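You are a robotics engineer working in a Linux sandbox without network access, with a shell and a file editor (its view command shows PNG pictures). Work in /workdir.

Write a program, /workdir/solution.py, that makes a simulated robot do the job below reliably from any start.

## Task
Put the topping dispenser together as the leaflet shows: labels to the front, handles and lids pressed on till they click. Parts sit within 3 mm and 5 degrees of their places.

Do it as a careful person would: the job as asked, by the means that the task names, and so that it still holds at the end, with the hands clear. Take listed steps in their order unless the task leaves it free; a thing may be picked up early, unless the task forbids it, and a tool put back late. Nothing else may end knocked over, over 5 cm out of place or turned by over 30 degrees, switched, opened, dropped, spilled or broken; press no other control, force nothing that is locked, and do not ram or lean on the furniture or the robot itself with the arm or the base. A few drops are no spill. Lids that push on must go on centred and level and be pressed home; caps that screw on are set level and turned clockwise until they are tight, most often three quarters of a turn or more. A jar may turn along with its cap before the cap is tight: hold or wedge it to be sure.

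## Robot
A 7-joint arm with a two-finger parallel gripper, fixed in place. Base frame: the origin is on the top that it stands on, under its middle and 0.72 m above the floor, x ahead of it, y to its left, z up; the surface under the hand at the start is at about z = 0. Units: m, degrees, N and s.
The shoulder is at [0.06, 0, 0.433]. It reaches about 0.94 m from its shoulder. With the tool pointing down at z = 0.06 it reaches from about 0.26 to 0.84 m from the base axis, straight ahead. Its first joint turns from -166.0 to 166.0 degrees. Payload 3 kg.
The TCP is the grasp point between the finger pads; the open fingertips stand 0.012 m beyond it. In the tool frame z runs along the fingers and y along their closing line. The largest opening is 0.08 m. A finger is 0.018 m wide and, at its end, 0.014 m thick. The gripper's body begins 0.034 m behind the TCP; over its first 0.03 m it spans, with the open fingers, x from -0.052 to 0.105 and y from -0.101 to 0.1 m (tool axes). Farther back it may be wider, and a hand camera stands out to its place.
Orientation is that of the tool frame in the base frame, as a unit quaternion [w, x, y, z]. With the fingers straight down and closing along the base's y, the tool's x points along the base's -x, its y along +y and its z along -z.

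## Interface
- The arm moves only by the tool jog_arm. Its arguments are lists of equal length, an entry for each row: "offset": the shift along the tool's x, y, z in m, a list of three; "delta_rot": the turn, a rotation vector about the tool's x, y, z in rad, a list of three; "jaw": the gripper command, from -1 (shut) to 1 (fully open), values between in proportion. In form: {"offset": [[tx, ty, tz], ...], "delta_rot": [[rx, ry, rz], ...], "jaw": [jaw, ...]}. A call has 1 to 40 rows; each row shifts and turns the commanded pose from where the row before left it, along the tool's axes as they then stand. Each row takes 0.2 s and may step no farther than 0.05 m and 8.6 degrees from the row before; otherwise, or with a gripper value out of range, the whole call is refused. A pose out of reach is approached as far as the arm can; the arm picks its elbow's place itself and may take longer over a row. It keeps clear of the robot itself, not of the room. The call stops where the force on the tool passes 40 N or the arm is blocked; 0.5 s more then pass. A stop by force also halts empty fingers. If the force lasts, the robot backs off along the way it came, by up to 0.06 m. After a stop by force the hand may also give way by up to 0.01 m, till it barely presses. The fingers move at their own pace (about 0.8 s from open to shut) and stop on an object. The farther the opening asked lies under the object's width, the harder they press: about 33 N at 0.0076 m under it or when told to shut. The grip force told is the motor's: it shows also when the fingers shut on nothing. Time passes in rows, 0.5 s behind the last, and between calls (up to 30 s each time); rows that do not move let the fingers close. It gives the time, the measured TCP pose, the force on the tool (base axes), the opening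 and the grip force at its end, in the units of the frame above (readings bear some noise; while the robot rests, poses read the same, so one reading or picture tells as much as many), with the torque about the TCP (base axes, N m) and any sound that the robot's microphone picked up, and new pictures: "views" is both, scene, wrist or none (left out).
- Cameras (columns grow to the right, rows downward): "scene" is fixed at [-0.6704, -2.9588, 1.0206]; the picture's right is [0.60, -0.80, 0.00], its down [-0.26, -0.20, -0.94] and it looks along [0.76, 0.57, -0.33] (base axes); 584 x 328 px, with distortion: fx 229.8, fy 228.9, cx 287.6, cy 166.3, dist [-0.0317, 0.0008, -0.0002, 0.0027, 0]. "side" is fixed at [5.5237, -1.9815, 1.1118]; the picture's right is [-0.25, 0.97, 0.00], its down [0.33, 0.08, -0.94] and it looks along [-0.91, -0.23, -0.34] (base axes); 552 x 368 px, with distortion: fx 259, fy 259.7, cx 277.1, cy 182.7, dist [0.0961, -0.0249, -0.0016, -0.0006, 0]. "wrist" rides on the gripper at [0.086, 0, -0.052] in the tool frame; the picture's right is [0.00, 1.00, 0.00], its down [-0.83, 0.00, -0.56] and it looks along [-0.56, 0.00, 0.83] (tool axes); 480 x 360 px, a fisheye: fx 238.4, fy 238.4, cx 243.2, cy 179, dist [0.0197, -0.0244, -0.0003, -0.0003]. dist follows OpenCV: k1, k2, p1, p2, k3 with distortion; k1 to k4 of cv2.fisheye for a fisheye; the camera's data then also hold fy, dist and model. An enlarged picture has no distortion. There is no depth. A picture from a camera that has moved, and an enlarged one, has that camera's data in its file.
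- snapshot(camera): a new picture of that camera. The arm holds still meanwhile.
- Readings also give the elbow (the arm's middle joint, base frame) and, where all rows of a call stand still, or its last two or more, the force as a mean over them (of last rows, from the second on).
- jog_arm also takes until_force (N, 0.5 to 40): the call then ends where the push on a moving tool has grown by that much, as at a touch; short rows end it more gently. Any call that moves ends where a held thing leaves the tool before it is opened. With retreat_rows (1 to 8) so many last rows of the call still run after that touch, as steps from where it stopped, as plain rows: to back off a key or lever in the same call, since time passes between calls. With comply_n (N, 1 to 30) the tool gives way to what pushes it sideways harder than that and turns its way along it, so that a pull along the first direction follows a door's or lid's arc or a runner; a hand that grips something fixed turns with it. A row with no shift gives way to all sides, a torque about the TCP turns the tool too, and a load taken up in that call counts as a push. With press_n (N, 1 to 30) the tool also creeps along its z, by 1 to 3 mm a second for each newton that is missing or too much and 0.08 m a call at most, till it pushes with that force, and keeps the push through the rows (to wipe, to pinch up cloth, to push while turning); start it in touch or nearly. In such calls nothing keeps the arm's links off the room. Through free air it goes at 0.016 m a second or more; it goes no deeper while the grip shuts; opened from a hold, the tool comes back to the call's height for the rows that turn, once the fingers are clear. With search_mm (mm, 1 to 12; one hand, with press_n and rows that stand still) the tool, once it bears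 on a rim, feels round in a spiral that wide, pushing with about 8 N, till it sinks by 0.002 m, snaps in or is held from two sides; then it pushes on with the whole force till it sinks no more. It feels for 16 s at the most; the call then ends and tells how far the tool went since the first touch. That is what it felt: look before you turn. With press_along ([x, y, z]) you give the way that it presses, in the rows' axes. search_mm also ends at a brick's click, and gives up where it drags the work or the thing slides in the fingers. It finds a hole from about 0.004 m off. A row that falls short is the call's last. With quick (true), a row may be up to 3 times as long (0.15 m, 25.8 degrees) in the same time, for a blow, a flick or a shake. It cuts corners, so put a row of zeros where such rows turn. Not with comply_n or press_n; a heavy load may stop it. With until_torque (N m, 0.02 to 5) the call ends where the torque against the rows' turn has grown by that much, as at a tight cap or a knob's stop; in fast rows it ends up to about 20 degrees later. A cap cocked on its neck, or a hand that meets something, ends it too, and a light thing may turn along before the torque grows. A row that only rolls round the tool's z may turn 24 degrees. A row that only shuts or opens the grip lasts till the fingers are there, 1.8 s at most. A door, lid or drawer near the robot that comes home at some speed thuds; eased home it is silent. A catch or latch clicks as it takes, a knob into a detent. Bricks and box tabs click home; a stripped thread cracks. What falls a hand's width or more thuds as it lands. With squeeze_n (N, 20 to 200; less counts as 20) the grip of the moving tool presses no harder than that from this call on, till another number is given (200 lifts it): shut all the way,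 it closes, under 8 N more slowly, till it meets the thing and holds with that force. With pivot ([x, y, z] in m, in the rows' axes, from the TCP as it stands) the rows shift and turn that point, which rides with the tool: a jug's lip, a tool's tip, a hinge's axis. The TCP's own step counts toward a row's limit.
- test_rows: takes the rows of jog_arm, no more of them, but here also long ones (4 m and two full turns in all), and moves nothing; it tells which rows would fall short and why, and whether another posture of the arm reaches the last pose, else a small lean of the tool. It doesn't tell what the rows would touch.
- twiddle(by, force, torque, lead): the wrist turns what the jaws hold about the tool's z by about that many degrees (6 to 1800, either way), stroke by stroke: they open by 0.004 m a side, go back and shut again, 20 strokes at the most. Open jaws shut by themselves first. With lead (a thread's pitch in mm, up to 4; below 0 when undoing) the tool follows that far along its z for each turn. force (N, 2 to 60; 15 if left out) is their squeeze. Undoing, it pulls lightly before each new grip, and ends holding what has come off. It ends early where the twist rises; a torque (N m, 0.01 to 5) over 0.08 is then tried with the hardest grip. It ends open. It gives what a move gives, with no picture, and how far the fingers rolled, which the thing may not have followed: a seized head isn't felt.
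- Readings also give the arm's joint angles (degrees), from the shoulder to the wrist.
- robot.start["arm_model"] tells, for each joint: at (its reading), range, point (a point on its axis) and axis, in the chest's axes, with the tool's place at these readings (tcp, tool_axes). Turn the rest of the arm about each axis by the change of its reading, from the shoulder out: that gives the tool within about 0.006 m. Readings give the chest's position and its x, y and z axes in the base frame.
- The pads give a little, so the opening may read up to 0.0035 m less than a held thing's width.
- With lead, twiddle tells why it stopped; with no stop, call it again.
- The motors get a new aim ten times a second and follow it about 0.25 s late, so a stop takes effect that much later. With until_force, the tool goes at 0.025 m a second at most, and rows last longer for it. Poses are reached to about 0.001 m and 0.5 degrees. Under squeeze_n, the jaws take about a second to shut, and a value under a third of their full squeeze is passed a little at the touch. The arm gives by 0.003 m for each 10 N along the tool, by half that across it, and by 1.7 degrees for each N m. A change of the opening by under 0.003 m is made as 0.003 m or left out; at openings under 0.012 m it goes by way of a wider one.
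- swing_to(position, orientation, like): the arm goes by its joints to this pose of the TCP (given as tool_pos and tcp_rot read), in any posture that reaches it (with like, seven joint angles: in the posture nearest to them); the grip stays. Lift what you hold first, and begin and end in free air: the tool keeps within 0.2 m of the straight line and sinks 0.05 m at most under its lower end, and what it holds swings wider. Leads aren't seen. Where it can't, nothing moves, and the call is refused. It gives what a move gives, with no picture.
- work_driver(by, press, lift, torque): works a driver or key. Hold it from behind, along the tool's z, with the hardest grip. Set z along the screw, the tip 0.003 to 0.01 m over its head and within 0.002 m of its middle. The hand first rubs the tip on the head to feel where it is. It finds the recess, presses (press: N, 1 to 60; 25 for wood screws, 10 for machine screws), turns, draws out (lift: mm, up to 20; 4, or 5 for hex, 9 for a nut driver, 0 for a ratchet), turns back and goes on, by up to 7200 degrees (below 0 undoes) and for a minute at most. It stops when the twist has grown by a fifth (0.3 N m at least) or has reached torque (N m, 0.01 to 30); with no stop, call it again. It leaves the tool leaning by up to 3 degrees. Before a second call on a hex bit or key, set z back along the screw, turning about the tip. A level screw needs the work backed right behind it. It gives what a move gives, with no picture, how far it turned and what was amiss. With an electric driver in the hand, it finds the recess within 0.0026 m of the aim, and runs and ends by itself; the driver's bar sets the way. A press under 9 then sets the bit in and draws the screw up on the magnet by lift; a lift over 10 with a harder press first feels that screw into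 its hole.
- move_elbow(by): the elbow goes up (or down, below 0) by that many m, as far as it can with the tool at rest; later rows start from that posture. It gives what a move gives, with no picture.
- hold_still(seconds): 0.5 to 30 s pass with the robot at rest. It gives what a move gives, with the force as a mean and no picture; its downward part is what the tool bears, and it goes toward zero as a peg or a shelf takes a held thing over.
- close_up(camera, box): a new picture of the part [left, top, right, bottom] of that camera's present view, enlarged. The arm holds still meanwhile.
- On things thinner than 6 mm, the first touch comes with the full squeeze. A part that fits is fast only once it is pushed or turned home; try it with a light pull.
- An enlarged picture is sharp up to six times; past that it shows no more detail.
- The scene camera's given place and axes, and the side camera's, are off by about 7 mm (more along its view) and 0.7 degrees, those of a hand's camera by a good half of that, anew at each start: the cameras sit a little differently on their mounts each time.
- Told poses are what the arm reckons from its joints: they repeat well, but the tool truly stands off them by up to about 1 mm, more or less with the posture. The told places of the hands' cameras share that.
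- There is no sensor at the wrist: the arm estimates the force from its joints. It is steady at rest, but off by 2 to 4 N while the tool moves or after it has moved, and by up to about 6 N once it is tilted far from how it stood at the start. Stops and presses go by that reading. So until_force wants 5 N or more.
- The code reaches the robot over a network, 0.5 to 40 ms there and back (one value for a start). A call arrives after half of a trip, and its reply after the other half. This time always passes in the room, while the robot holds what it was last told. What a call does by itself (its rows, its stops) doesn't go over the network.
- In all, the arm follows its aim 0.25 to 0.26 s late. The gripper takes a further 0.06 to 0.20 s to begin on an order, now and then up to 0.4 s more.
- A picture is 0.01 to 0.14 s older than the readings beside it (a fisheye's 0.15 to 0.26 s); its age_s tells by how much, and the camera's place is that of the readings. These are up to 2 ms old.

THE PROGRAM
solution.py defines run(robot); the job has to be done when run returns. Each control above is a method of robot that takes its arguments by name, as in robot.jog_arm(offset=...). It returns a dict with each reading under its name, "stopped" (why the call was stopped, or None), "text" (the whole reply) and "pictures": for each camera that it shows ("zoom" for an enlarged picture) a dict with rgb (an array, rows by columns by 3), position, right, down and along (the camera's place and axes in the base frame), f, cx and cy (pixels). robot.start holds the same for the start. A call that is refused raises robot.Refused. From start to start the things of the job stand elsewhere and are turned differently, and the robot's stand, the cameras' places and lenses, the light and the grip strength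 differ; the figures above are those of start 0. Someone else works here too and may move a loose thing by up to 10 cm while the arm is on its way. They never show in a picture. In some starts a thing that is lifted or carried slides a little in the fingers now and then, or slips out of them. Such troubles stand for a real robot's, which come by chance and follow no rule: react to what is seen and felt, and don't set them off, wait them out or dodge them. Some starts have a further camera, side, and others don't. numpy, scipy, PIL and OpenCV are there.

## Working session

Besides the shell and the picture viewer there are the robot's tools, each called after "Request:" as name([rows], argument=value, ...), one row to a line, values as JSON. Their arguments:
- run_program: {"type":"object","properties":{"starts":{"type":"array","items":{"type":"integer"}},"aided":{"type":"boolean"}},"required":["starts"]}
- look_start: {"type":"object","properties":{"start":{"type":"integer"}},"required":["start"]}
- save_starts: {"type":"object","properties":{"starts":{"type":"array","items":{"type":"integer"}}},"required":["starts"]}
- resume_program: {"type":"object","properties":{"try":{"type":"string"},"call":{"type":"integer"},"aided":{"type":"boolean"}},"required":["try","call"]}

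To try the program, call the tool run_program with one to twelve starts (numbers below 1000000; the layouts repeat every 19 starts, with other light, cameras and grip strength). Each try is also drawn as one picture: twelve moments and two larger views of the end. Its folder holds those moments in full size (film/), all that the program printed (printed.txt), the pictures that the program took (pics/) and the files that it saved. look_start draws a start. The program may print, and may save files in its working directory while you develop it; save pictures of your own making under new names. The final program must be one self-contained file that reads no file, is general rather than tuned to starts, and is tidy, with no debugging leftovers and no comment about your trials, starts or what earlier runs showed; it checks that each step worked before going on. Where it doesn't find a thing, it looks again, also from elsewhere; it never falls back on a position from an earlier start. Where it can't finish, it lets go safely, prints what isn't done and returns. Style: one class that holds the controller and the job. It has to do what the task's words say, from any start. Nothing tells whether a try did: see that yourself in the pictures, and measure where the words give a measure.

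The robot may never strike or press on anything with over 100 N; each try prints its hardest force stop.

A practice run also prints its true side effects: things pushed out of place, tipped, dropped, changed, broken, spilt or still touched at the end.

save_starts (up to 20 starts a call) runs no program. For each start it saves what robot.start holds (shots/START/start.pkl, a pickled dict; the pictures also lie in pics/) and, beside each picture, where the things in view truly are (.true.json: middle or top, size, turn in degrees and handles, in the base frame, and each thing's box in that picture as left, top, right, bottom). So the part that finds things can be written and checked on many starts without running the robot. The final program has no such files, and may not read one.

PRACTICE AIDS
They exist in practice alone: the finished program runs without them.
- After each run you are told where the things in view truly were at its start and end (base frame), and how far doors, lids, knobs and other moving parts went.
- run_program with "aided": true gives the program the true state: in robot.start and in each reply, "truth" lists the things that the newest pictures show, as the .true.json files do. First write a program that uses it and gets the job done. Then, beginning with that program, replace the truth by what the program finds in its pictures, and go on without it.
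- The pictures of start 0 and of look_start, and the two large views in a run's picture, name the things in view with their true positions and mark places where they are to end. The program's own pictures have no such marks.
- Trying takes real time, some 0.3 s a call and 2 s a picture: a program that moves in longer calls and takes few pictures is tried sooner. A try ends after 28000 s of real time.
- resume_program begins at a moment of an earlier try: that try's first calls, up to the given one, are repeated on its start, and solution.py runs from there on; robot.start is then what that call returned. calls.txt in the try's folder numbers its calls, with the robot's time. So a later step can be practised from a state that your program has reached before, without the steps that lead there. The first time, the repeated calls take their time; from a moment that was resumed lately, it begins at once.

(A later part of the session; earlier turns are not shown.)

```bash
cd /workdir && cat src/d_shapes* src/e_fit* src/f_find*
```

```text
    # ----------------------------------------------------------------- shapes

    @staticmethod
    def block(xs, ys, zs):
        return np.array(list(itertools.product(xs, ys, zs)), float)

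    @staticmethod
    def lathe(profile, axis=2, sides=24, at=(0, 0, 0)):
        """Corners of a round solid with the profile [(place along the axis, radius), ...]."""
        angles = np.arange(sides) * 2 * np.pi / sides
        rings = np.array([[radius * np.cos(angle), radius * np.sin(angle), place]
                          for place, radius in profile for angle in angles])
        return np.roll(rings, axis + 1, 1) + at

    @classmethod
    def tube(cls, outer, inner, zs):
        """The four walls of a square tube."""
        walls = [cls.block(xs, (-outer, outer), zs) for xs in ((-outer, -inner), (inner, outer))]
        return walls + [cls.block((-inner, inner), ys, zs) for ys in ((-outer, -inner), (inner, outer))]

    @staticmethod
    def make_shape(solids, spacing):
        """Faces and edge samples of a union of convex solids whose corners are given in mm."""
        hulls = [ConvexHull(corners * MM) for corners in solids]
        faces = [np.unique(hull.equations.round(7), axis=0) for hull in hulls]
        rows = []
        for hull in hulls:
            for facet, corner in np.argwhere(hull.neighbors > np.arange(hull.nsimplex)[:, None]):
                normals = hull.equations[[facet, hull.neighbors[facet, corner]], :3]
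                a, b = hull.points[np.delete(hull.simplices[facet], corner)]
                length = np.linalg.norm(b - a)
                count = max(1, round(length / (spacing * MM)))
                if normals[0] @ normals[1] < 0.9999:
                    rows += [[*(a + (b - a) * (index + 0.5) / count), *((b - a) / length),
                              *normals.ravel(), length / count] for index in range(count)]
        rows = np.array(rows)
        for shares in ((1, 1), (1, -0.6), (-0.6, 1)):
            probes = rows[:, :3] + 0.1 * MM * (shares[0] * rows[:, 6:9] + shares[1] * rows[:, 9:12])
            buried = [(probes @ face[:, :3].T + face[:, 3]).max(1) < -1e-6 for face in faces]
            rows = rows[~np.any(buried, 0)]
        corners = np.vstack(solids) * MM
        return SimpleNamespace(faces=faces, points=rows[:, :3], tangents=rows[:, 3:6],
                               normals=rows[:, 6:12].reshape(-1, 2, 3), lengths=rows[:, 12],
                               corners=corners[ConvexHull(corners).vertices],
                               middle=(corners.min(0) + corners.max(0)) / 2)

    def make_shapes(self):
        """The things, turned as in the finished dispenser, whose front is toward -y."""
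        block, lathe, tube = self.block, self.lathe, self.tube
        plate = (97.3, 104.5)
        stand = [block((-105, 105), (-63, 63), (0.8, 8)), block((-105, 105), (55, 63), (8, 97.3)),
                 block((-105, 105), (-37.5, -19.8), plate), block((-105, 105), (25.1, 63), plate)]
        stand += [block(xs, (-19.8, 25.1), plate) for xs in ((-105, -72.5), (-27.5, 27.5), (72.5, 105))]
        stand += [block((x - 30, x + 30), (-39.7, -37.5), (82.3, 104.5)) for x in (-50, 50)]
        stand += [lathe([(8, 36), (9, 36)], sides=48, at=(x, -5, 0)) for x in (-50, 50)]
        chute = tube(28, 25, (29, 49)) + [block(xs, (-28, 28), (49, 83.8)) for xs in ((-28, -25), (25, 28))]
        chute += [np.array([[sx * x, sy * y, z] for y in (25, 28) for x, z in
                            ((25, 49), (4.4, 49), (4.4, 80.8), (7.2, 83.8), (25, 83.8))])
                  for sx in (-1, 1) for sy in (-1, 1)]
        chute += [np.vstack([block((-22, 22), (-22, 22), (18, 28)), block((-16, 16), (-16, 16), [0])]),
                  block((-28, 28), (-28, 28), (28, 29))]
        vane = block((0, 20), (-15.6, 29.5), (-0.8, 0.8))
        wheel = [self.apply(self.turn("y", angle), vane) for angle in range(0, 360, 60)]
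        wheel += [lathe(profile, 1, 16) for profile in (
            [(-39, 3), (-38, 4), (38, 4), (39, 3)], [(-26.1, 6.5), (-23.2, 6.5)], [(-15.6, 7), (29.5, 7)])]
        hopper = tube(28, 25, (11, 95)) + [block((-24.8, 24.8), (-24.8, 24.8), (0, 10)),
                                           block((-28, 28), (-28, 28), (10, 11))]
        lid = [block((-28, 28), (-28, 28), (7, 10.4)), block((-24, 24), (-24, 24), (0, 7)),
               lathe([(10.4, 9.1), (24.3, 9.1), (25.7, 7.2)])]
        handle, core = (self.make_shape([lathe([(-9.9, 14), (-8, 16.1), (end, 16.1)], 1, 32)], 4) for end in (9.9, 7.7))
        bore = self.make_shape([lathe([(y - 0.1, radius), (y, radius)], 1, 16) for y, radius in ((9.9, 5.9), (8, 4.15))], 4)
        for key in ("points", "tangents", "normals", "lengths"):
            setattr(handle, key, np.concatenate([getattr(handle, key), getattr(bore, key)]))
        handle.faces = core.faces
        leaflet = [np.vstack([block((-210, 210), (-96, -94), [0]), block((-210, 210), (56, 58), [265])])]
        return {"leaflet": self.make_shape(leaflet, 10),
                "stand": self.make_shape(stand, 6), "chute": self.make_shape(chute, 3),
                "wheel": self.make_shape(wheel, 3), "hopper": self.make_shape(hopper, 3),
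                "lid": self.make_shape(lid, 3), "handle": handle}

    def blocked(self, shape, pose, points, eye):
        """Which of the points the shape hides from the eye."""
        back = np.linalg.inv(pose)
        points, eye = self.apply(back, points), self.apply(back, eye)
        hidden = np.zeros(len(points), bool)
        for face in shape.faces:
            near = points @ face[:, :3].T + face[:, 3] + 0.05 * MM
            far = face[:, :3] @ eye + face[:, 3] + 0.05 * MM
            share = near / np.where(near == far, 1e-12, near - far)
            enter = np.where(near > 0, np.where(far > 0, 2, share), 0).max(1)
            hidden |= enter < np.where(far > 0, share, 1).min(1, where=near <= 0, initial=1)
        return hidden

    @staticmethod
    def hand_boxes(opening):
        """The hand as boxes (x, y and z limits in mm, tool frame); the first six are its fingers."""
        gap = opening / MM / 2
        fingers = [((-half, half), sorted((side * gap, side * (gap + thick))), zs) for side in (-1, 1)
                   for half, thick, zs in ((9.5, 15, (-9, 12)), (10.5, 22, (-20, -9)), (11, 27, (-34, -20)))]
        return np.array(fingers + [
            ((-22, 22), (-101, 101), (-60, -34)), ((-32, 32), (-101, 101), (-110, -55)),
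            ((-52, -28), (-25, 25), (-85, -40)), ((-48, 48), (-48, 48), (-260, -110)),
            ((30, 90), (-15, 15), (-110, -60)), ((68, 105), (-22, 22), (-75, -34))], float)

    def hand(self, view):
        """The fingers and the hand's body as a screen in the view."""
        if not hasattr(view, "hand"):
            solids = [self.block(*box) for box in self.hand_boxes(view.opening)[:8]]
            view.hand = [(self.make_shape(solids, 100), view.tool)]
        return view.hand

    # ------------------------------------------------------------ model fitting

    def eye(self, view):
        return (view.told @ self.mount)[:3, 3]

    @staticmethod
    def in_frame(view, pixels, border=3):
        inside = ((pixels > border) & (pixels < np.array(view.rgb.shape[1::-1]) - border - 1)).all(-1)
        return inside if view.dist is None else inside & (np.linalg.norm(pixels - view.centre, axis=-1) < 1.1 * view.f)

    @staticmethod
    def sample(image, pixels):
        flat = np.asarray(pixels, np.float32).reshape(len(pixels), -1, 2)
        values = cv2.remap(image, flat, None, cv2.INTER_LINEAR, borderMode=cv2.BORDER_REPLICATE)
        return values.reshape(pixels.shape[:-1] + image.shape[2:])

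    @staticmethod
    def tones(view):
        """The picture, smoothed and with its dark tones lifted."""
        if not hasattr(view, "tones"):
            view.tones = cv2.GaussianBlur((view.rgb.astype(np.float32) / 255 + 0.02) ** 0.7, (0, 0), 0.8)
        return view.tones

    def hidden(self, view, points, screens):
        """Which of the points lie outside the picture or behind one of the (shape, pose) screens."""
        hidden = ~self.in_frame(view, self.project(view, points))
        for shape, pose in screens:
            hidden[~hidden] = self.blocked(shape, pose, points[~hidden], self.eye(view))
        return hidden

    def edges(self, view, shape, pose, screens=()):
        """The edge samples in view: their indices, their normals in the picture and their weights."""
        eye = self.apply(np.linalg.inv(pose), self.eye(view))
        rays = eye - shape.points
        rays /= np.linalg.norm(rays, axis=1, keepdims=True)
        facing = np.einsum("nkj,nj->nk", shape.normals, rays)
        outline = (facing > 0).sum(1) == 1
        crease = (facing > 0.1).all(1) & (np.prod(shape.normals, 1).sum(1) < 0.8)
        index = np.flatnonzero(outline | crease)
        index = index[~self.hidden(view, self.apply(pose, shape.points[index]), [(shape, pose), *screens])]
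        ends = [self.project(view, self.apply(pose, shape.points[index] + way * shape.tangents[index]))
                for way in (-MM / 2, MM / 2)]
        along = ends[1] - ends[0]
        scale = np.linalg.norm(along, axis=1) + 1e-9
        weights = shape.lengths[index] / MM * scale * np.where(outline[index], 1, 0.5)
        return index, along[:, ::-1] * [1, -1] / scale[:, None], weights

    def find_edges(self, view, pixels, normals, reach):
        """For each pixel, how far along its normal the picture has an edge, and how clear that is."""
        steps = np.arange(-np.ceil(1.5 * reach) - 2, np.ceil(1.5 * reach) + 3)
        line = pixels[:, None] + steps[:, None] * normals[:, None]
        side = (normals[:, ::-1] * [1, -1])[:, None]
        profile = sum(self.sample(self.tones(view), line + way * side) for way in (-2, 0, 2)) / 3
        slope = np.linalg.norm(profile[:, 2:] - profile[:, :-2], axis=2)
        before, middle, after = slope[:, :-2], slope[:, 1:-1], slope[:, 2:]
        places = steps[2:-2] + 0.5 * (before - after) / np.minimum(before - 2 * middle + after, -1e-9)
        clarity = np.where((middle >= before) & (middle > after), middle ** 2 / (middle ** 2 + 0.04 ** 2), 0)
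        best = np.argmax(clarity * middle ** 0.25 * np.exp(-0.5 * np.minimum((places / reach) ** 2, 50)), 1)
        rows = np.arange(len(pixels))
        return np.where(clarity[rows, best] > 0, places[rows, best], 0), clarity[rows, best]

    def fit(self, shape, pose, views, spread, screens=(), reach=(8, 5, 3, 2, 1.5, 1.5), axes=None,
            mount_spread=None, start=None):
        """Fits the pose to the edges in the views; returns it and the share of its edges that agree.

        spread tells how far it may shift (mm) and turn (degrees) about its middle in the given axes.
        With mount_spread, the camera's place on the hand is fitted too.
        """
        frame = self.shift(*self.apply(pose, shape.middle))
        frame[:3, :3] = np.eye(3) if axes is None else axes[:3, :3]
        local, mount = np.linalg.solve(frame, pose), self.mount
        units = np.tile(np.repeat([MM, np.radians(1)], 3), 2)
        spread = np.r_[spread, np.zeros(6) if mount_spread is None else mount_spread] * units
        free = np.flatnonzero(spread)

        def place(state):
            self.mount = mount @ self.screw(state[6:])
            return frame @ self.screw(state[:6]) @ local

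        def pixels(state, view, index):
            return self.project(view, self.apply(place(state), shape.points[index]))

        state, agree, total = np.zeros(12), 0.0, 0.0
        if start is not None:
            state[free] = self.between(frame, start @ np.linalg.inv(local))[free]
        for width in reach:
            slopes, misses, weights, agree, total = [], [], [], 0.0, 0.0
            for view in views:
                index, normals, weight = self.edges(view, shape, place(state), [*screens, *self.hand(view)])
                if len(index) == 0:
                    continue
                base = pixels(state, view, index)
                miss, clarity = self.find_edges(view, base, normals, width)
                slopes.append(np.stack([((pixels(state + 1e-5 * np.eye(12)[k], view, index) - base) * normals).sum(1)
                                        for k in free], 1) / 1e-5)
                misses.append(miss)
                pixel = np.linalg.norm(frame[:3, 3] - self.eye(view)) / view.f / MM
                weights.append(weight * clarity * (0.1 if mount_spread is None else min(1, 300 * pixel ** 2 / weight.sum())))
                agree += weight @ (clarity / (1 + (miss / 1.4) ** 4))
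                total += weight.sum()
            if not slopes:
                break
            slope, miss, weight = np.vstack(slopes), np.concatenate(misses), np.concatenate(weights)
            step = np.zeros(len(free))
            for _ in range(4):
                robust = weight / (1 + ((miss - slope @ step) / (0.4 * width)) ** 2) ** 2 / (0.4 * width) ** 2
                step = np.linalg.solve(slope.T * robust @ slope + np.diag(spread[free] ** -2.0),
                                       slope.T * robust @ miss - state[free] / spread[free] ** 2)
            state[free] += step
        return place(state), agree / max(total, 1e-9)

    # ---------------------------------------------------------------- finding

    @staticmethod
    def grain(image, blur):
        """Edge strength, from 0 to 1, times the cosine and sine of twice the edge's direction."""
        dx, dy = (cv2.Sobel(image, cv2.CV_32F, *order) / 4 for order in ((1, 0), (0, 1)))
        field = np.dstack([(dx * dx - dy * dy).sum(2), 2 * (dx * dy).sum(2)])
        field /= np.linalg.norm(field, axis=2, keepdims=True) + 0.12 ** 2
        return cv2.GaussianBlur(field, (0, 0), blur) * max(1.0, 0.7 * blur)

    @staticmethod
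    def doubled(normals):
        return np.c_[normals[:, 0] ** 2 - normals[:, 1] ** 2, 2 * normals[:, 0] * normals[:, 1]]

    def scan(self, shape, poses, views, span, step, screens=(), ways=np.eye(3)[:2]):
        """Slides each pose over a grid along two ways; the best of each, best first, with its score."""
        ticks = np.arange(-round(span / step), round(span / step) + 1) * step
        grid = np.array(list(itertools.product(ticks, ticks)))
        middle = self.apply(poses[0], shape.middle)
        fields = [self.grain(self.tones(view), max(0.6, 0.5 * step * view.f / np.linalg.norm(middle - self.eye(view))))
                  for view in views]
        found = []
        for pose in poses:
            score, total = np.zeros(len(grid)), 1e-9
            for view, field in zip(views, fields):
                index, normals, weights = self.edges(view, shape, pose, [*screens, *self.hand(view)])
                if len(index) < 5:
                    continue
                marks = np.cumsum(weights)
                few = np.searchsorted(marks, (np.arange(60) + 0.5) / 60 * marks[-1])
                points = self.apply(pose, shape.points[index[few]])
                pixels = self.project(view, points)
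                slopes = np.stack([self.project(view, points + way * MM) - pixels for way in ways], 1) / MM
                values = self.sample(field, pixels[:, None] + grid @ slopes)
                score += np.einsum("ngk,nk->g", values, self.doubled(normals[few])) * marks[-1] / 60
                total += marks[-1]
            found.append((score.max() / total, self.shift(*grid[score.argmax()] @ ways) @ pose))
        return sorted(found, key=lambda entry: -entry[0])

    def match(self, shape, poses, views, span, step, screens=(), spread=(5, 5, 0, 0, 0, 8), axes=None,
              ways=np.eye(3)[:2], tries=3, shakes=0):
        """The best fit from a scan round the poses, and the share of its edges that agree."""
        middle = self.apply(poses[0], shape.middle)
        first = max(2, *(step * view.f / np.linalg.norm(middle - self.eye(view)) for view in views))
        reach = np.maximum(first * np.array([1, 0.7, 0.5, 0.3, 0.2, 0]), 1.5)
        fits = [self.fit(shape, pose, views, spread, screens, reach, axes)
                for _, pose in self.scan(shape, poses, views, span, step, screens, ways)[:tries]]
        return self.shake(shape, *max(fits, key=lambda entry: entry[1]), views, spread, screens, axes, shakes)

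    def shake(self, shape, pose, score, views, spread, screens=(), axes=None, count=12):
        """Fits anew from poses close by, since an edge is easily taken for its neighbour."""
        frame = self.shift(*self.apply(pose, shape.middle))
        frame[:3, :3] = np.eye(3) if axes is None else axes[:3, :3]
        sizes = np.minimum(spread, [3.2, 3.2, 3.2, 1.5, 1.5, 1.5]) * np.repeat([MM, np.radians(1)], 3)
        for index in range(count):
            shares = 2 * ((index + 1) * np.sqrt([2, 3, 5, 7, 11, 13]) % 1) - 1
            start = frame @ self.screw(sizes * shares) @ np.linalg.solve(frame, pose)
            other, agree = self.fit(shape, pose, views, spread, screens, (3, 2, 1.5, 1.5), axes, start=start)
            if agree > score:
                pose, score = other, agree
        return pose, score

    def level(self, height):
        """A grid of points over the table within reach, at a height."""
        xs, ys = np.arange(-0.3, 1.0, self.CELL), np.arange(-1.0, 1.0, self.CELL)
        return np.dstack([*np.meshgrid(xs, ys), np.full((len(ys), len(xs)), height)])

    def seen(self, view, cells, screens):
        coarse = cells[::3, ::3]
        seen = ~self.hidden(view, coarse.reshape(-1, 3), [*screens, *self.hand(view)])
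        seen = cv2.erode(seen.reshape(coarse.shape[:2]).astype(np.float32), np.ones((3, 3)))
        return cv2.resize(seen, cells.shape[1::-1], interpolation=cv2.INTER_NEAREST)

    def peaks(self, score, apart, count):
        """Rows and columns of the highest local maxima."""
        tops = np.argwhere((score == ndimage.maximum_filter(score, int(2 * apart / self.CELL) + 1)) & (score > 0))
        return [tuple(top) for top in tops[np.argsort(-score[tuple(tops.T)])[:count]]]

    def sweep(self, shape, heights, views, count):
        """Likely poses of a large upright thing, by its level edges at the given heights."""
        layers = []
        for height in heights:
            cells = self.level(height)
            seen = [self.seen(view, cells, [])[..., None] for view in views]
            field = sum(share * self.grain(self.sample(self.tones(view), self.project(view, cells)), 1.0)
                        for view, share in zip(views, seen)) / (sum(seen) + 0.5)
            level = np.flatnonzero((np.abs(shape.points[:, 2] - height) < MM / 10))
            layers.append((np.pad(field, ((70, 70), (70, 70), (0, 0))), level[::len(level) // 50 + 1]))
        rows, columns = cells.shape[:2]
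        best, best_yaw = np.zeros((2, rows, columns), np.float32)
        for yaw in np.arange(0, 360, 2.5):
            turn, score = self.turn("z", yaw), np.zeros((rows, columns), np.float32)
            for field, index in layers:
                offsets = np.rint(self.apply(turn, shape.points[index]) / self.CELL).astype(int) + 70
                ways = -self.doubled(self.apply(turn, shape.tangents[index])).astype(np.float32)
                for (x, y, _), way in zip(offsets, ways):
                    score += cv2.transform(field[y:y + rows, x:x + columns], way[None])
            best_yaw[score > best] = yaw
            best = np.maximum(best, score)
        return [self.shift(*cells[top][:2]) @ self.turn("z", best_yaw[top]) for top in self.peaks(best, 0.02, count)]

    @staticmethod
    def likeness(view, colour):
        """For each pixel, how much it looks like the colour; for black and white, on a log scale."""
        rgb = view.rgb.astype(np.float32) / 255
        if colour in ("black", "white"):
            return np.log(rgb.max(2) + 0.08) * -1 if colour == "black" else np.log(rgb.min(2) + 0.25) * 2
        hue, saturation, value = cv2.split(cv2.cvtColor(rgb, cv2.COLOR_RGB2HSV))
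        middle, width, least = {"red": (0, 11, 0.5), "orange": (23, 12, 0.5), "green": (120, 35, 0.25)}[colour]
        return ((np.abs((hue - middle + 180) % 360 - 180) < width) & (saturation > least) & (value > 0.12)).astype(np.float32)

    def spots(self, colour, height, radius, views, screens, count):
        """Places where a patch of the colour stands out from what is round it."""
        cells = self.level(height)
        ticks = np.arange(-16, 17) * self.CELL
        away = np.hypot(*np.meshgrid(ticks, ticks))
        inner, ring = (mask / np.float32(mask.sum()) for mask in
                       (away < 0.85 * radius, (away > 1.3 * radius) & (away < 1.3 * radius + 0.016)))
        votes, count_seen = 0, 0.3
        for view in views:
            seen = self.seen(view, cells, screens)
            patch = self.sample(self.likeness(view, colour), self.project(view, cells))
            votes = votes + seen * np.clip(cv2.filter2D(patch, -1, inner - ring), 0, 0.8)
            count_seen = count_seen + seen
        reach = np.linalg.norm(cells[..., :2] - self.shoulder[:2], axis=2)
        score = cv2.GaussianBlur(votes / count_seen * (reach > 0.13) * (reach < 0.92), (0, 0), 1)
        return [(cells[top], score[top]) for top in self.peaks(score - 0.08, 0.025, count)]

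    def tint(self, view, shape, pose, colour):
        """From 0 to 1, how well the picture's colour inside the shape's outline suits the colour."""
        outline = cv2.convexHull(np.rint(self.project(view, self.apply(pose, shape.corners))).astype(np.int32))
        mask = cv2.fillConvexPoly(np.zeros(view.rgb.shape[:2], np.uint8), outline, 1)
        if mask.sum() < 10:
            return 0.0
        ring = cv2.dilate(mask, np.ones((int(0.5 * mask.sum() ** 0.5) + 3,) * 2)) > mask
        likeness = self.likeness(view, colour)
        if colour in ("black", "white"):
            contrast = np.median(likeness[mask > 0]) - np.median(likeness[ring])
            inside = np.median(view.rgb[mask > 0], 0) + 40
            return float(np.clip(contrast / 0.3, 0, 1) * (inside.max() < 1.45 * inside.min()))
        return float(min(1, likeness[mask > 0].mean() / 0.5))
```

```bash
cd /workdir && cat src/g_plan* src/h_look*
```

```text
    # -------------------------------------------------------------- clearance

    def boxes(self, kind, poses):
        """Centres, axes (as rows) and half sizes of the boxes round a thing, for each of the poses."""
        rows = np.array(self.BOUNDS[kind], float)
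        limits = rows[:, :6].reshape(-1, 3, 2) * MM
        frames = np.array([self.turn("x", row[6]) @ self.shift(*box.mean(1)) for row, box in zip(rows, limits)])
        return self.placed_boxes(np.asarray(poses)[:, None] @ frames, np.diff(limits)[..., 0] / 2)

    def hand_at(self, poses, opening, first=0):
        limits = self.hand_boxes(opening)[first:] * MM
        frames = np.array([self.shift(*box.mean(1)) for box in limits])
        return self.placed_boxes(np.asarray(poses)[:, None] @ frames, np.diff(limits)[..., 0] / 2)

    @staticmethod
    def placed_boxes(frames, halves):
        centres = frames[..., :3, 3]
        return centres, frames[..., :3, :3].swapaxes(-1, -2), np.broadcast_to(halves, centres.shape)

    @staticmethod
    def lowest(boxes):
        centres, axes, halves = boxes
        return (centres[..., 2] - (np.abs(axes[..., 2]) * halves).sum(-1)).min(1)

    def separation(self, boxes, thing):
        """For each row of boxes, at least how far it is from the thing."""
        centres, axes, halves = boxes
        others, other_axes, other_halves = (part[0] for part in self.boxes(thing.kind, [thing.pose]))
        offsets = others - centres[:, :, None]
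        gaps = (np.linalg.norm(offsets, axis=3) - np.linalg.norm(halves, axis=2)[..., None]
                - np.linalg.norm(other_halves, axis=1))
        row, box, other = np.nonzero(gaps < 0.08)
        own, their = axes[row, box], other_axes[other]
        tests = np.concatenate([own, their, np.cross(own[:, :, None], their[:, None]).reshape(-1, 9, 3)], 1)
        sizes = np.linalg.norm(tests, axis=2)
        spans = (np.abs(tests @ offsets[row, box, other, :, None])
                 - np.abs(tests @ own.swapaxes(1, 2)) @ halves[row, box, :, None]
                 - np.abs(tests @ their.swapaxes(1, 2)) @ other_halves[other, :, None])[..., 0]
        gaps[row, box, other] = np.where(sizes > 0.01, spans / np.maximum(sizes, 0.01), -1).max(1, initial=-1)
        return gaps.min((1, 2))

    def others(self, *skip):
        return [thing for thing in self.things if not any(thing is one for one in (self.held, *skip))]

    def gaps(self, angles, opening, things):
        """For each row of joint angles, how far the hand and forearm stay from each thing."""
        poses, points, axes = self.forward(angles)
        wrist, across = points[:, 5], axes[:, 5]
        forearm = points[:, 3] - wrist
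        forearm -= across * (forearm * across).sum(1, keepdims=True)
        forearm /= np.linalg.norm(forearm, axis=1, keepdims=True)
        frame = np.stack([across, forearm, np.cross(across, forearm)], 1)
        arm = (np.stack([wrist, wrist + 0.2 * forearm], 1), np.stack([frame, frame], 1),
               np.broadcast_to([[0.1, 0.05, 0.05], [0.08, 0.15, 0.06]], (len(wrist), 2, 3)))
        hand = self.hand_at(poses, opening)
        both = [np.concatenate(pair, 1) for pair in zip(hand, arm)]
        return np.array([self.separation(hand if thing.kind == "robot" else both, thing) for thing in things]).T

    def clearance(self, poses, opening, things):
        """The gaps to the things at each tool pose, and the room left in the joints."""
        angles, room = self.postures(poses)
        return self.gaps(angles, opening, things), room

    # ----------------------------------------------------------------- travel

    def route(self, goal):
        """The lowest way to the goal over everything, or None: tool poses for the way up and joint
        angles for the way across."""
        a, b = self.to_polar(self.tool), self.to_polar(goal)
        opening, things = max(self.reading["grip_width"], 0.04 * (self.jaw + 1)), self.others()
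        for extra, radii in itertools.product(np.arange(0, 0.4, 0.04), ((0, 1), (0.34, 0.62))):
            vias = [self.from_polar([np.clip(end[0], *radii), end[1], max(a[2], b[2]) + extra, *end[3:]])
                    for end in (a, b)]
            up, down = self.arc(self.tool, vias[0]), self.arc(vias[1], goal)
            angles, room = self.postures([self.tool, *up, vias[1], *down])
            count = len(up) + 1
            if room[count - 1:count + 1].min() < 15 or room[count:].min() <= 0:
                continue
            stops = self.postures(self.arc(*vias, 0.45))[0]
            across = np.vstack([np.linspace(*ends, 8) for ends in zip([angles[count - 1], *stops], stops)])
            angles = np.vstack([angles[:count], across, angles[count:]])
            poses, gaps = self.forward(angles)[0], self.gaps(angles, opening, things)
            low = self.lowest(self.hand_at(poses, 0.08))
            if self.held:
                load = self.boxes(self.held.kind, poses @ self.grip)
                gaps = np.minimum(gaps, np.array([self.separation(load, thing) for thing in things]).T)
                low = np.minimum(low, self.lowest(load))
            need = np.full(gaps.shape, 0.025)
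            for leg, end, via in ((slice(count), 0, a), (slice(count + len(across), None), -1, b)):
                plumb = radii[0] < via[0] < radii[1]
                need[leg] = np.minimum(MM if plumb else 0.015, gaps[end] - 2 * MM)
            if (gaps > need).all() and low[count:count + len(across)].min() > 0.115:
                return up, stops
        return None

    def swing(self, angles):
        """Goes by the joints, which keeps the elbow from wandering off to a side."""
        pose = self.forward(angles[None])[0][0]
        x, y, z, w = Rotation.from_matrix(pose[:3, :3]).as_quat().tolist()
        try:
            self.note(self.robot.swing_to(position=pose[:3, 3].tolist(), orientation=[w, x, y, z],
                                          like=np.degrees(angles).tolist()))
        except self.robot.Refused as error:
            self.log("REFUSED", error)  #D
            self.jog(self.arc(self.tool, pose), rest=2)
        if np.abs(np.degrees(angles) - self.reading["joint angles"]).max() > 12: self.log("swing off", np.degrees(angles).round(), self.reading["joint angles"])  #D
        if self.reading["stopped"]:
            raise RuntimeError("the arm was stopped")

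    def travel(self, goal, within=2 * MM):
        """Goes to the goal through free air. False if there is no way."""
        route = self.route(goal)
        if route is None:
            self.log("NO ROUTE", self.to_polar(self.tool), self.to_polar(goal))  #D
            return False
        up, stops = route
        if self.gap(self.tool, up[-1])[0] > 3 * MM:
            self.move(up)
        astray = np.abs(np.degrees(self.postures([self.tool])[0][0]) - self.reading["joint angles"]).max()
        if astray > 25:
            self.log("astray", astray, self.reading["joint angles"])  #D
            higher = self.shift(z=max(0, min(0.08, 0.42 - self.tool[2, 3]))) @ self.tool
            self.move(self.line(self.tool, higher))
            self.swing(self.postures([higher])[0][0])
        for angles in stops:
            self.swing(angles)
        self.move(self.arc(self.tool, goal), rest=3)
        return self.settle(goal, within)

    def go(self, goal):
        if not self.travel(goal):
            raise RuntimeError("the arm can't get there")

    def screens(self, *skip):
        """The shapes and poses of what may hide other things."""
        held = [(self.shapes[self.held.kind], self.tool @ self.grip)] if self.held else []
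        return [(self.shapes[thing.kind], thing.pose) for thing in self.others(*skip)[1:]] + (
            [] if any(self.held is one for one in skip) else held)

    def aim(self, target, yaw, tilt, distance):
        """The tool pose from which the camera looks at the target."""
        camera = self.tool_pose((0, 0, 0), yaw, tilt) @ self.LENS
        return self.tool_pose(target - camera[:3, 3] - distance * camera[:3, 2], yaw, tilt)

    def face(self, target, distance, yaw=None, tilt=12, skip=(), normal=None):
        """Brings the camera to where it sees the target: looking about toward yaw if that is given,
        and from the front if it is a surface with a normal. False if it can't."""
        now = self.to_polar(self.tool)
        options = np.array(list(itertools.product(range(0, 360, 20), (-10, 0, 12, 25, 40), (1, 1.3, 1.7))))
        poses = [self.aim(target, option[0], option[1], option[2] * distance) for option in options]
        gaps, room = self.clearance(poses, 0.08, self.others())
        twists = np.array([self.to_polar(pose)[3] for pose in poses])
        turns = np.abs(twists - now[3]) / 6 if yaw is None else np.abs((options[:, 0] - yaw + 180) % 360 - 180)
        costs = turns + np.abs(options[:, 1] - tilt) + 40 * options[:, 2] + 3 * np.maximum(0, 25 - room)
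        usable = (gaps.min(1) > 0.035) & (room > 14) & (self.lowest(self.hand_at(poses, 0.08)) > 0.125)
        near = target + 0.02 * np.vstack([np.eye(3), -np.eye(3)[:2]])
        if normal is not None:
            usable &= (np.array(poses) @ self.LENS)[:, :3, 2] @ normal < -0.24
            near -= np.outer((near - target) @ normal, normal)
            near = np.vstack([near, target - (0, 0, 0.014)])
        for index in np.flatnonzero(usable)[np.argsort(costs[usable])][:60]:
            eye = (poses[index] @ self.LENS)[:3, 3]
            if not any(self.blocked(*screen, near, eye).any() for screen in self.screens(*skip)):
                if self.travel(poses[index], 5 * MM):
                    return True
        return False

    # ---------------------------------------------------------------- looking

    def overview(self):
        """Wide pictures of the whole table from high above, from other places each time."""
        radius, offset = next(self.rounds)
        bearings = np.array([-65, -25, 15, 55, 95]) + offset
        views = []
        for bearing in bearings[::1 if self.to_polar(self.tool)[1] < 15 else -1]:
            camera = self.from_polar([radius, bearing, 0.56, 0, 0, 0]) @ self.turn("y", 22)
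            if self.travel(camera @ self.shift(*-self.LENS[:3, 3]), 0.01):
                views.append(self.snapshot())
        return views

    def showing(self, views, point, screens=()):
        return [view for view in views if not self.hidden(view, point[None], [*screens, *self.hand(view)])[0]]

    def middle(self, thing):
        return self.apply(thing.pose, self.shapes[thing.kind].middle)

    def outline(self, thing, margin):
        """Points round a thing, for an enlarged picture of it."""
        corners = self.apply(thing.pose, self.shapes[thing.kind].corners)
        return np.vstack([corners + margin * way for way in (*np.eye(3)[:2], *-np.eye(3)[:2])])

    def search_large(self, kind, views, heights, turns, span, count):
        """Fits of the stand or a leaflet at the places that are most like it, the best first."""
        shape, fits = self.shapes[kind], []
        for pose in self.sweep(shape, heights, views, count):
            seen = self.showing(views, self.apply(pose, shape.middle))
            if seen:
                fits.append(self.match(shape, [pose @ self.turn("z", turn) for turn in turns], seen, span, 0.004, tries=2))
        self.log(kind, [(pose[:2, 3], agree) for pose, agree in fits])  #D
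        return sorted(fits, key=lambda entry: -entry[1])

    def survey(self):
        """Finds the stand and the leaflets, measures the camera's place on the hand and finds the parts."""
        views = [self.wide]
        for _ in self.ROUNDS:
            views += self.overview()
            fits = self.search_large("stand", views, [0.1045], (0, 180), 0.028, 2)
            if fits and fits[0][1] > 0.35:
                break
        else:
            raise RuntimeError("the stand isn't to be seen")
        self.stand = self.thing("stand", None, fits[0][0])
        self.things.append(self.stand)
        self.find_leaflets(views, 0.35)
        self.calibrate(views)
        self.find_leaflets(views, 0.7)
        self.find_parts(views, upright=True)
        self.find_missing()
        self.table = ConvexHull([thing.pose[:2, 3] for thing in self.things if thing.kind != "leaflet"]).equations

    def find_leaflets(self, views, least):
        """Takes the best fit of a leaflet, and all others that are good enough, as obstacles."""
        self.things = self.things[:2]
        for pose, agree in self.search_large("leaflet", views, [0, 0.265], (-2, 0, 2), 0.06, 4):
            leaflet = self.thing("leaflet", None, pose)
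            if agree > (least if len(self.things) > 2 else 0.35) and not self.overlaps(leaflet, 0.03):
                self.things.append(leaflet)
                self.log("leaflet", agree, self.truth(leaflet))  #D

    def calibrate(self, wide):
        """Fits the camera's place on the hand to pictures of the stand from all sides."""
        stand, shape, views = self.stand, self.shapes["stand"], []
        top = self.apply(stand.pose, np.array([0, 0, 0.1]))
        bearing = self.to_polar(stand.pose @ self.DOWN)[1]
        for twist in (-80, 0, 80, 170):
            if self.face(top, 0.28, bearing + twist, skip=[stand]):
                views.append(self.close_up(self.outline(stand, 0.02)))
        spread, mount = (10, 10, 0, 0, 0, 5), (8, 8, 8, 1, 1, 1)
        pose, agree = self.fit(shape, stand.pose, views, spread, self.screens(stand),
                               (20, 14, 10, 8, 5, 3, 2, 1.5, 1.5, 1.5), mount_spread=mount)
        self.log("calibrate", len(views), agree, self.between(np.eye(4), self.mount) * 1000)  #D
        stand.pose, agree = self.fit(shape, pose, views + wide, spread, self.screens(stand),
                                     (3, 3, 2, 2, 1.5, 1.5, 1.5), mount_spread=mount)
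        self.log("calibrate", agree, self.between(np.eye(4), self.mount) * 1000, self.truth(stand))  #D
        strips = [self.apply(stand.pose, self.block(x + np.arange(-25, 26, 5), [-40], (87, 93, 99)) * MM) for x in (-50, 50)]
        votes = 0.0
        for view, (strip, sign) in itertools.product(views + wide, zip(strips, (1, -1))):
            first, second = (self.likeness(view, colour) for colour in self.colours)
            seen = ~self.hidden(view, strip, self.screens())
            votes += sign * (seen * self.sample(first - second, self.project(view, strip[None]))).sum()
        self.log("strips", votes)  #D
        if votes < 0:
            self.colours = self.colours[::-1]

    def lying(self, kind, upright):
        """The ways in which a part may lie on the table."""
        rests = np.array(self.PARTS[kind].rests, float)
        if upright:
            rests = rests[1:2] if kind == "handle" else rests[:1]
        return [self.upright(up) for up in rests]

    def match_part(self, kind, place, rests, views, screens, span, fine):
        """The best fit of a part that lies in one of the rests near the place."""
        shape, fits = self.shapes[kind], []
        for rest in rests:
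            on_end = abs(rest[2, 1 if kind == "handle" else 2]) > 0.9 and kind != "wheel"
            period = 180 if not on_end else 1 if kind == "handle" else 90
            spread = (5, 5, 0.3 * fine, 0, 0, 8 * (period > 1))
            poses = [self.lay(kind, self.turn("z", yaw) @ rest, place) for yaw in range(0, period, 6 if fine else 15)]
            pose, agree = self.match(shape, poses, views, span, 0.002 if fine else 0.003, screens, spread, tries=2 + fine)
            fits.append((agree, pose, spread))
            if period == 180 or kind == "chute":
                bulk = self.shift(*self.apply(pose, np.median(shape.points, 0)))
                other = bulk @ self.turn("z", period) @ np.linalg.solve(bulk, pose)
                fits.append((*self.match(shape, [other], views, 0.008, 0.002, screens, spread)[::-1], spread))
        fits = sorted(fits, key=lambda entry: -entry[0])[:1 + fine]
        return max((self.shake(shape, pose, agree, views, spread, screens, count=8 * fine) for agree, pose, spread in fits),
                   key=lambda entry: entry[1])

    def overlaps(self, part, depth=8 * MM):
        boxes = self.boxes(part.kind, [part.pose])
        return min(self.separation(boxes, thing)[0] for thing in self.others(part)
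                   if (part.kind, thing.kind) != ("leaflet", "robot")) < -depth

    def missing(self, kind, colour):
        return self.PARTS[kind].colours.count(colour) - sum((thing.kind, thing.colour) == (kind, colour) for thing in self.things)

    def find_parts(self, views, upright):
        """Looks in the wide pictures for the parts that aren't known, and makes sure of each from close by."""
        for kind in ("hopper", "wheel", "chute", "lid", "handle"):
            height, radius = np.array(self.PARTS[kind].patch) * MM
            rests = self.lying(kind, upright)
            for colour in sorted(set(self.PARTS[kind].colours)):
                if not self.missing(kind, colour):
                    continue
                screens, guesses = self.screens(), []
                for place, _ in self.spots(colour, height, radius, views, screens, 25 if colour == "white" else 10):
                    seen = self.showing(views, place, screens)
                    if seen and not self.overlaps(self.thing("handle", None, self.shift(*place))):
                        pose, agree = self.match_part(kind, place[:2], rests, seen, screens, 0.015, False)
                        tint = np.mean([self.tint(view, self.shapes[kind], pose, colour) for view in seen])
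                        guesses.append((agree * tint, self.thing(kind, colour, pose)))
                for score, part in sorted(guesses, key=lambda entry: -entry[0])[:5]:
                    if score > 0.15 and self.missing(kind, colour) and not self.overlaps(part):
                        self.things.append(part)
                        if not self.study(part, rests):
                            self.forget(part)
                        self.log("found", kind, colour, score, self.truth(part))  #D

    def forget(self, part):
        self.things = [thing for thing in self.things if thing is not part]

    def find_missing(self):
        """Looks over the table again if not all parts are known."""
        if any(self.missing(kind, colour) for kind, spec in self.PARTS.items() for colour in spec.colours):
            self.log("missing")  #D
            self.find_parts(self.overview(), upright=False)

    def study(self, part, rests):
        """Measures a loose part from close by. False if it isn't there."""
        if not self.face(self.middle(part), 0.25, skip=[part]):
            return False
        view = self.close_up(self.outline(part, 0.025))
        pose, agree = self.match_part(part.kind, self.middle(part)[:2], rests, [view], self.screens(part), 0.02, True)
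        tint = self.tint(view, self.shapes[part.kind], pose, part.colour)
        self.log("study", part.kind, agree, tint); self.show("study", view, [(part.kind, pose)])  #D
        if agree < 0.45 or tint < 0.4:
            return False
        part.pose = pose
        self.read_sides(part, view)
        return not self.overlaps(part)

    def read_sides(self, part, view):
        """Looks for the label's print on those sides of a hopper that the view shows."""
        band = self.block(np.linspace(-18, 18, 61), [-28.2], np.arange(48, 75, 1.5)) * MM
        for angle in list(part.fronts):
            side = part.pose @ self.turn("z", angle)
            points = self.apply(side, band)
            ray = self.eye(view) - points.mean(0)
            facing = -side[:3, 1] @ ray / np.linalg.norm(ray)
            hidden = self.hidden(view, points, [*self.screens(part), *self.hand(view)])
            if len(part.fronts) > 1 and facing > 0.1 and not hidden.any():
                tones = self.sample(self.tones(view), self.project(view, points).reshape(61, -1, 2)).mean(2)
                self.log("side", angle, facing, np.median(np.abs(tones[3:] - tones[:-3]), 0).max())  #D
                if np.median(np.abs(tones[3:] - tones[:-3]), 0).max() > 0.06:
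                    part.fronts = [angle]
                elif facing > 0.2:
                    part.fronts.remove(angle)
        if len(part.fronts) == 1:
            part.pose, part.fronts = part.pose @ self.turn("z", part.fronts[0]), [0]

    def find_label(self, hopper):
        """Looks at the hopper's sides in turn. False if too many of them can't be seen where it stands."""
        for angle in list(hopper.fronts):
            label = hopper.pose @ self.turn("z", angle) @ self.shift(0, -0.028, 0.06)
            if len(hopper.fronts) > 1 and angle in hopper.fronts:
                if self.face(label[:3, 3], 0.22, tilt=-5, skip=[hopper], normal=-label[:3, 1]):
                    self.read_sides(hopper, self.look_again(hopper))
        self.log("label", hopper.fronts, self.truth(hopper))  #D
        return len(hopper.fronts) == 1

    def refit(self, thing, pose, view, span, spread, turns=(0,), axes=None, ways=(0, 1), shakes=6):
        """Fits a thing that should be close to the pose; turns are about the axis that is across the ways."""
        axes = np.eye(4) if axes is None else axes
        frame = self.shift(*self.apply(pose, self.shapes[thing.kind].middle))
        frame[:3, :3] = axes[:3, :3]
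        poses = [frame @ self.turn("xyz"[3 - sum(ways)], turn) @ np.linalg.solve(frame, pose) for turn in turns]
        return self.match(self.shapes[thing.kind], poses, [view], span, max(span / 10, 0.5 * MM), self.screens(thing),
                          spread, axes, axes[:3, list(ways)].T, 2, shakes)

    def measure_grip(self, view):
        """Measures how the held part sits in the fingers. False if the picture doesn't tell."""
        part, shape, expected = self.held, self.shapes[self.held.kind], self.tool @ self.grip
        screens = self.screens(part)
        free, seen = (self.edges(view, shape, expected, [*some, *self.hand(view)])[2].sum() for some in ([], screens))
        if seen < 0.6 * free:
            self.log("grip hidden", seen / free)  #D
            return False
        roll, spin = {"wheel": (10, 1), "handle": (0, 1), "lid": (1, 5)}.get(part.kind, (0.5, 0.5))
        pose, agree = self.fit(shape, expected, [view], (2, 1, 2, roll, 1, spin), screens, (4, 3, 2, 1.5, 1.5), self.tool)
        slid, better = self.refit(part, expected, view, 0.01, (4, 1, 4, roll, 5, spin), range(-12, 13, 4), self.tool, (0, 2))
        self.log("grip", part.kind, agree, self.delta(expected, pose, self.tool), better, self.delta(expected, slid, self.tool), self.truth(part, pose))  #D
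        if better > agree + 0.04:
            pose, agree = slid, better
        if agree > 0.4:
            self.grip = np.linalg.solve(self.tool, pose)
        return agree > 0.4

    def measure_mate(self, mate, view):
        """Measures where the dispenser stands by one of its parts."""
        pose, agree = self.refit(mate, mate.pose, view, 0.005, (3, 3, 2, 0, 0, 2))
        self.log("mate", mate.kind, agree, self.delta(mate.pose, pose, self.stand.pose), self.truth(mate, pose))  #D
        if agree < 0.4:
            raise RuntimeError("the dispenser isn't where it stood")
        moved = pose @ np.linalg.inv(mate.pose)
        for thing in self.things:
            if thing is self.stand or thing.slot is not None:
                thing.pose = moved @ thing.pose

    def look_again(self, part):
        """Measures a loose part from where the hand is, and returns the view."""
        view = self.close_up(self.outline(part, 0.015))
        turning = part.kind != "handle" or self.ready(part)
        pose, agree = self.refit(part, part.pose, view, 0.012, (5, 5, 0.5, 0, 0, 8 * turning),
                                 range(-12, 13, 4) if turning else (0,))
        self.log("look", part.kind, agree, self.delta(part.pose, pose), self.truth(part, pose)); self.show("take", view, [(part.kind, pose)])  #D
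        if agree < 0.4:
            self.forget(part)
            raise RuntimeError("it isn't where it lay")
        part.pose = pose
        return view
```

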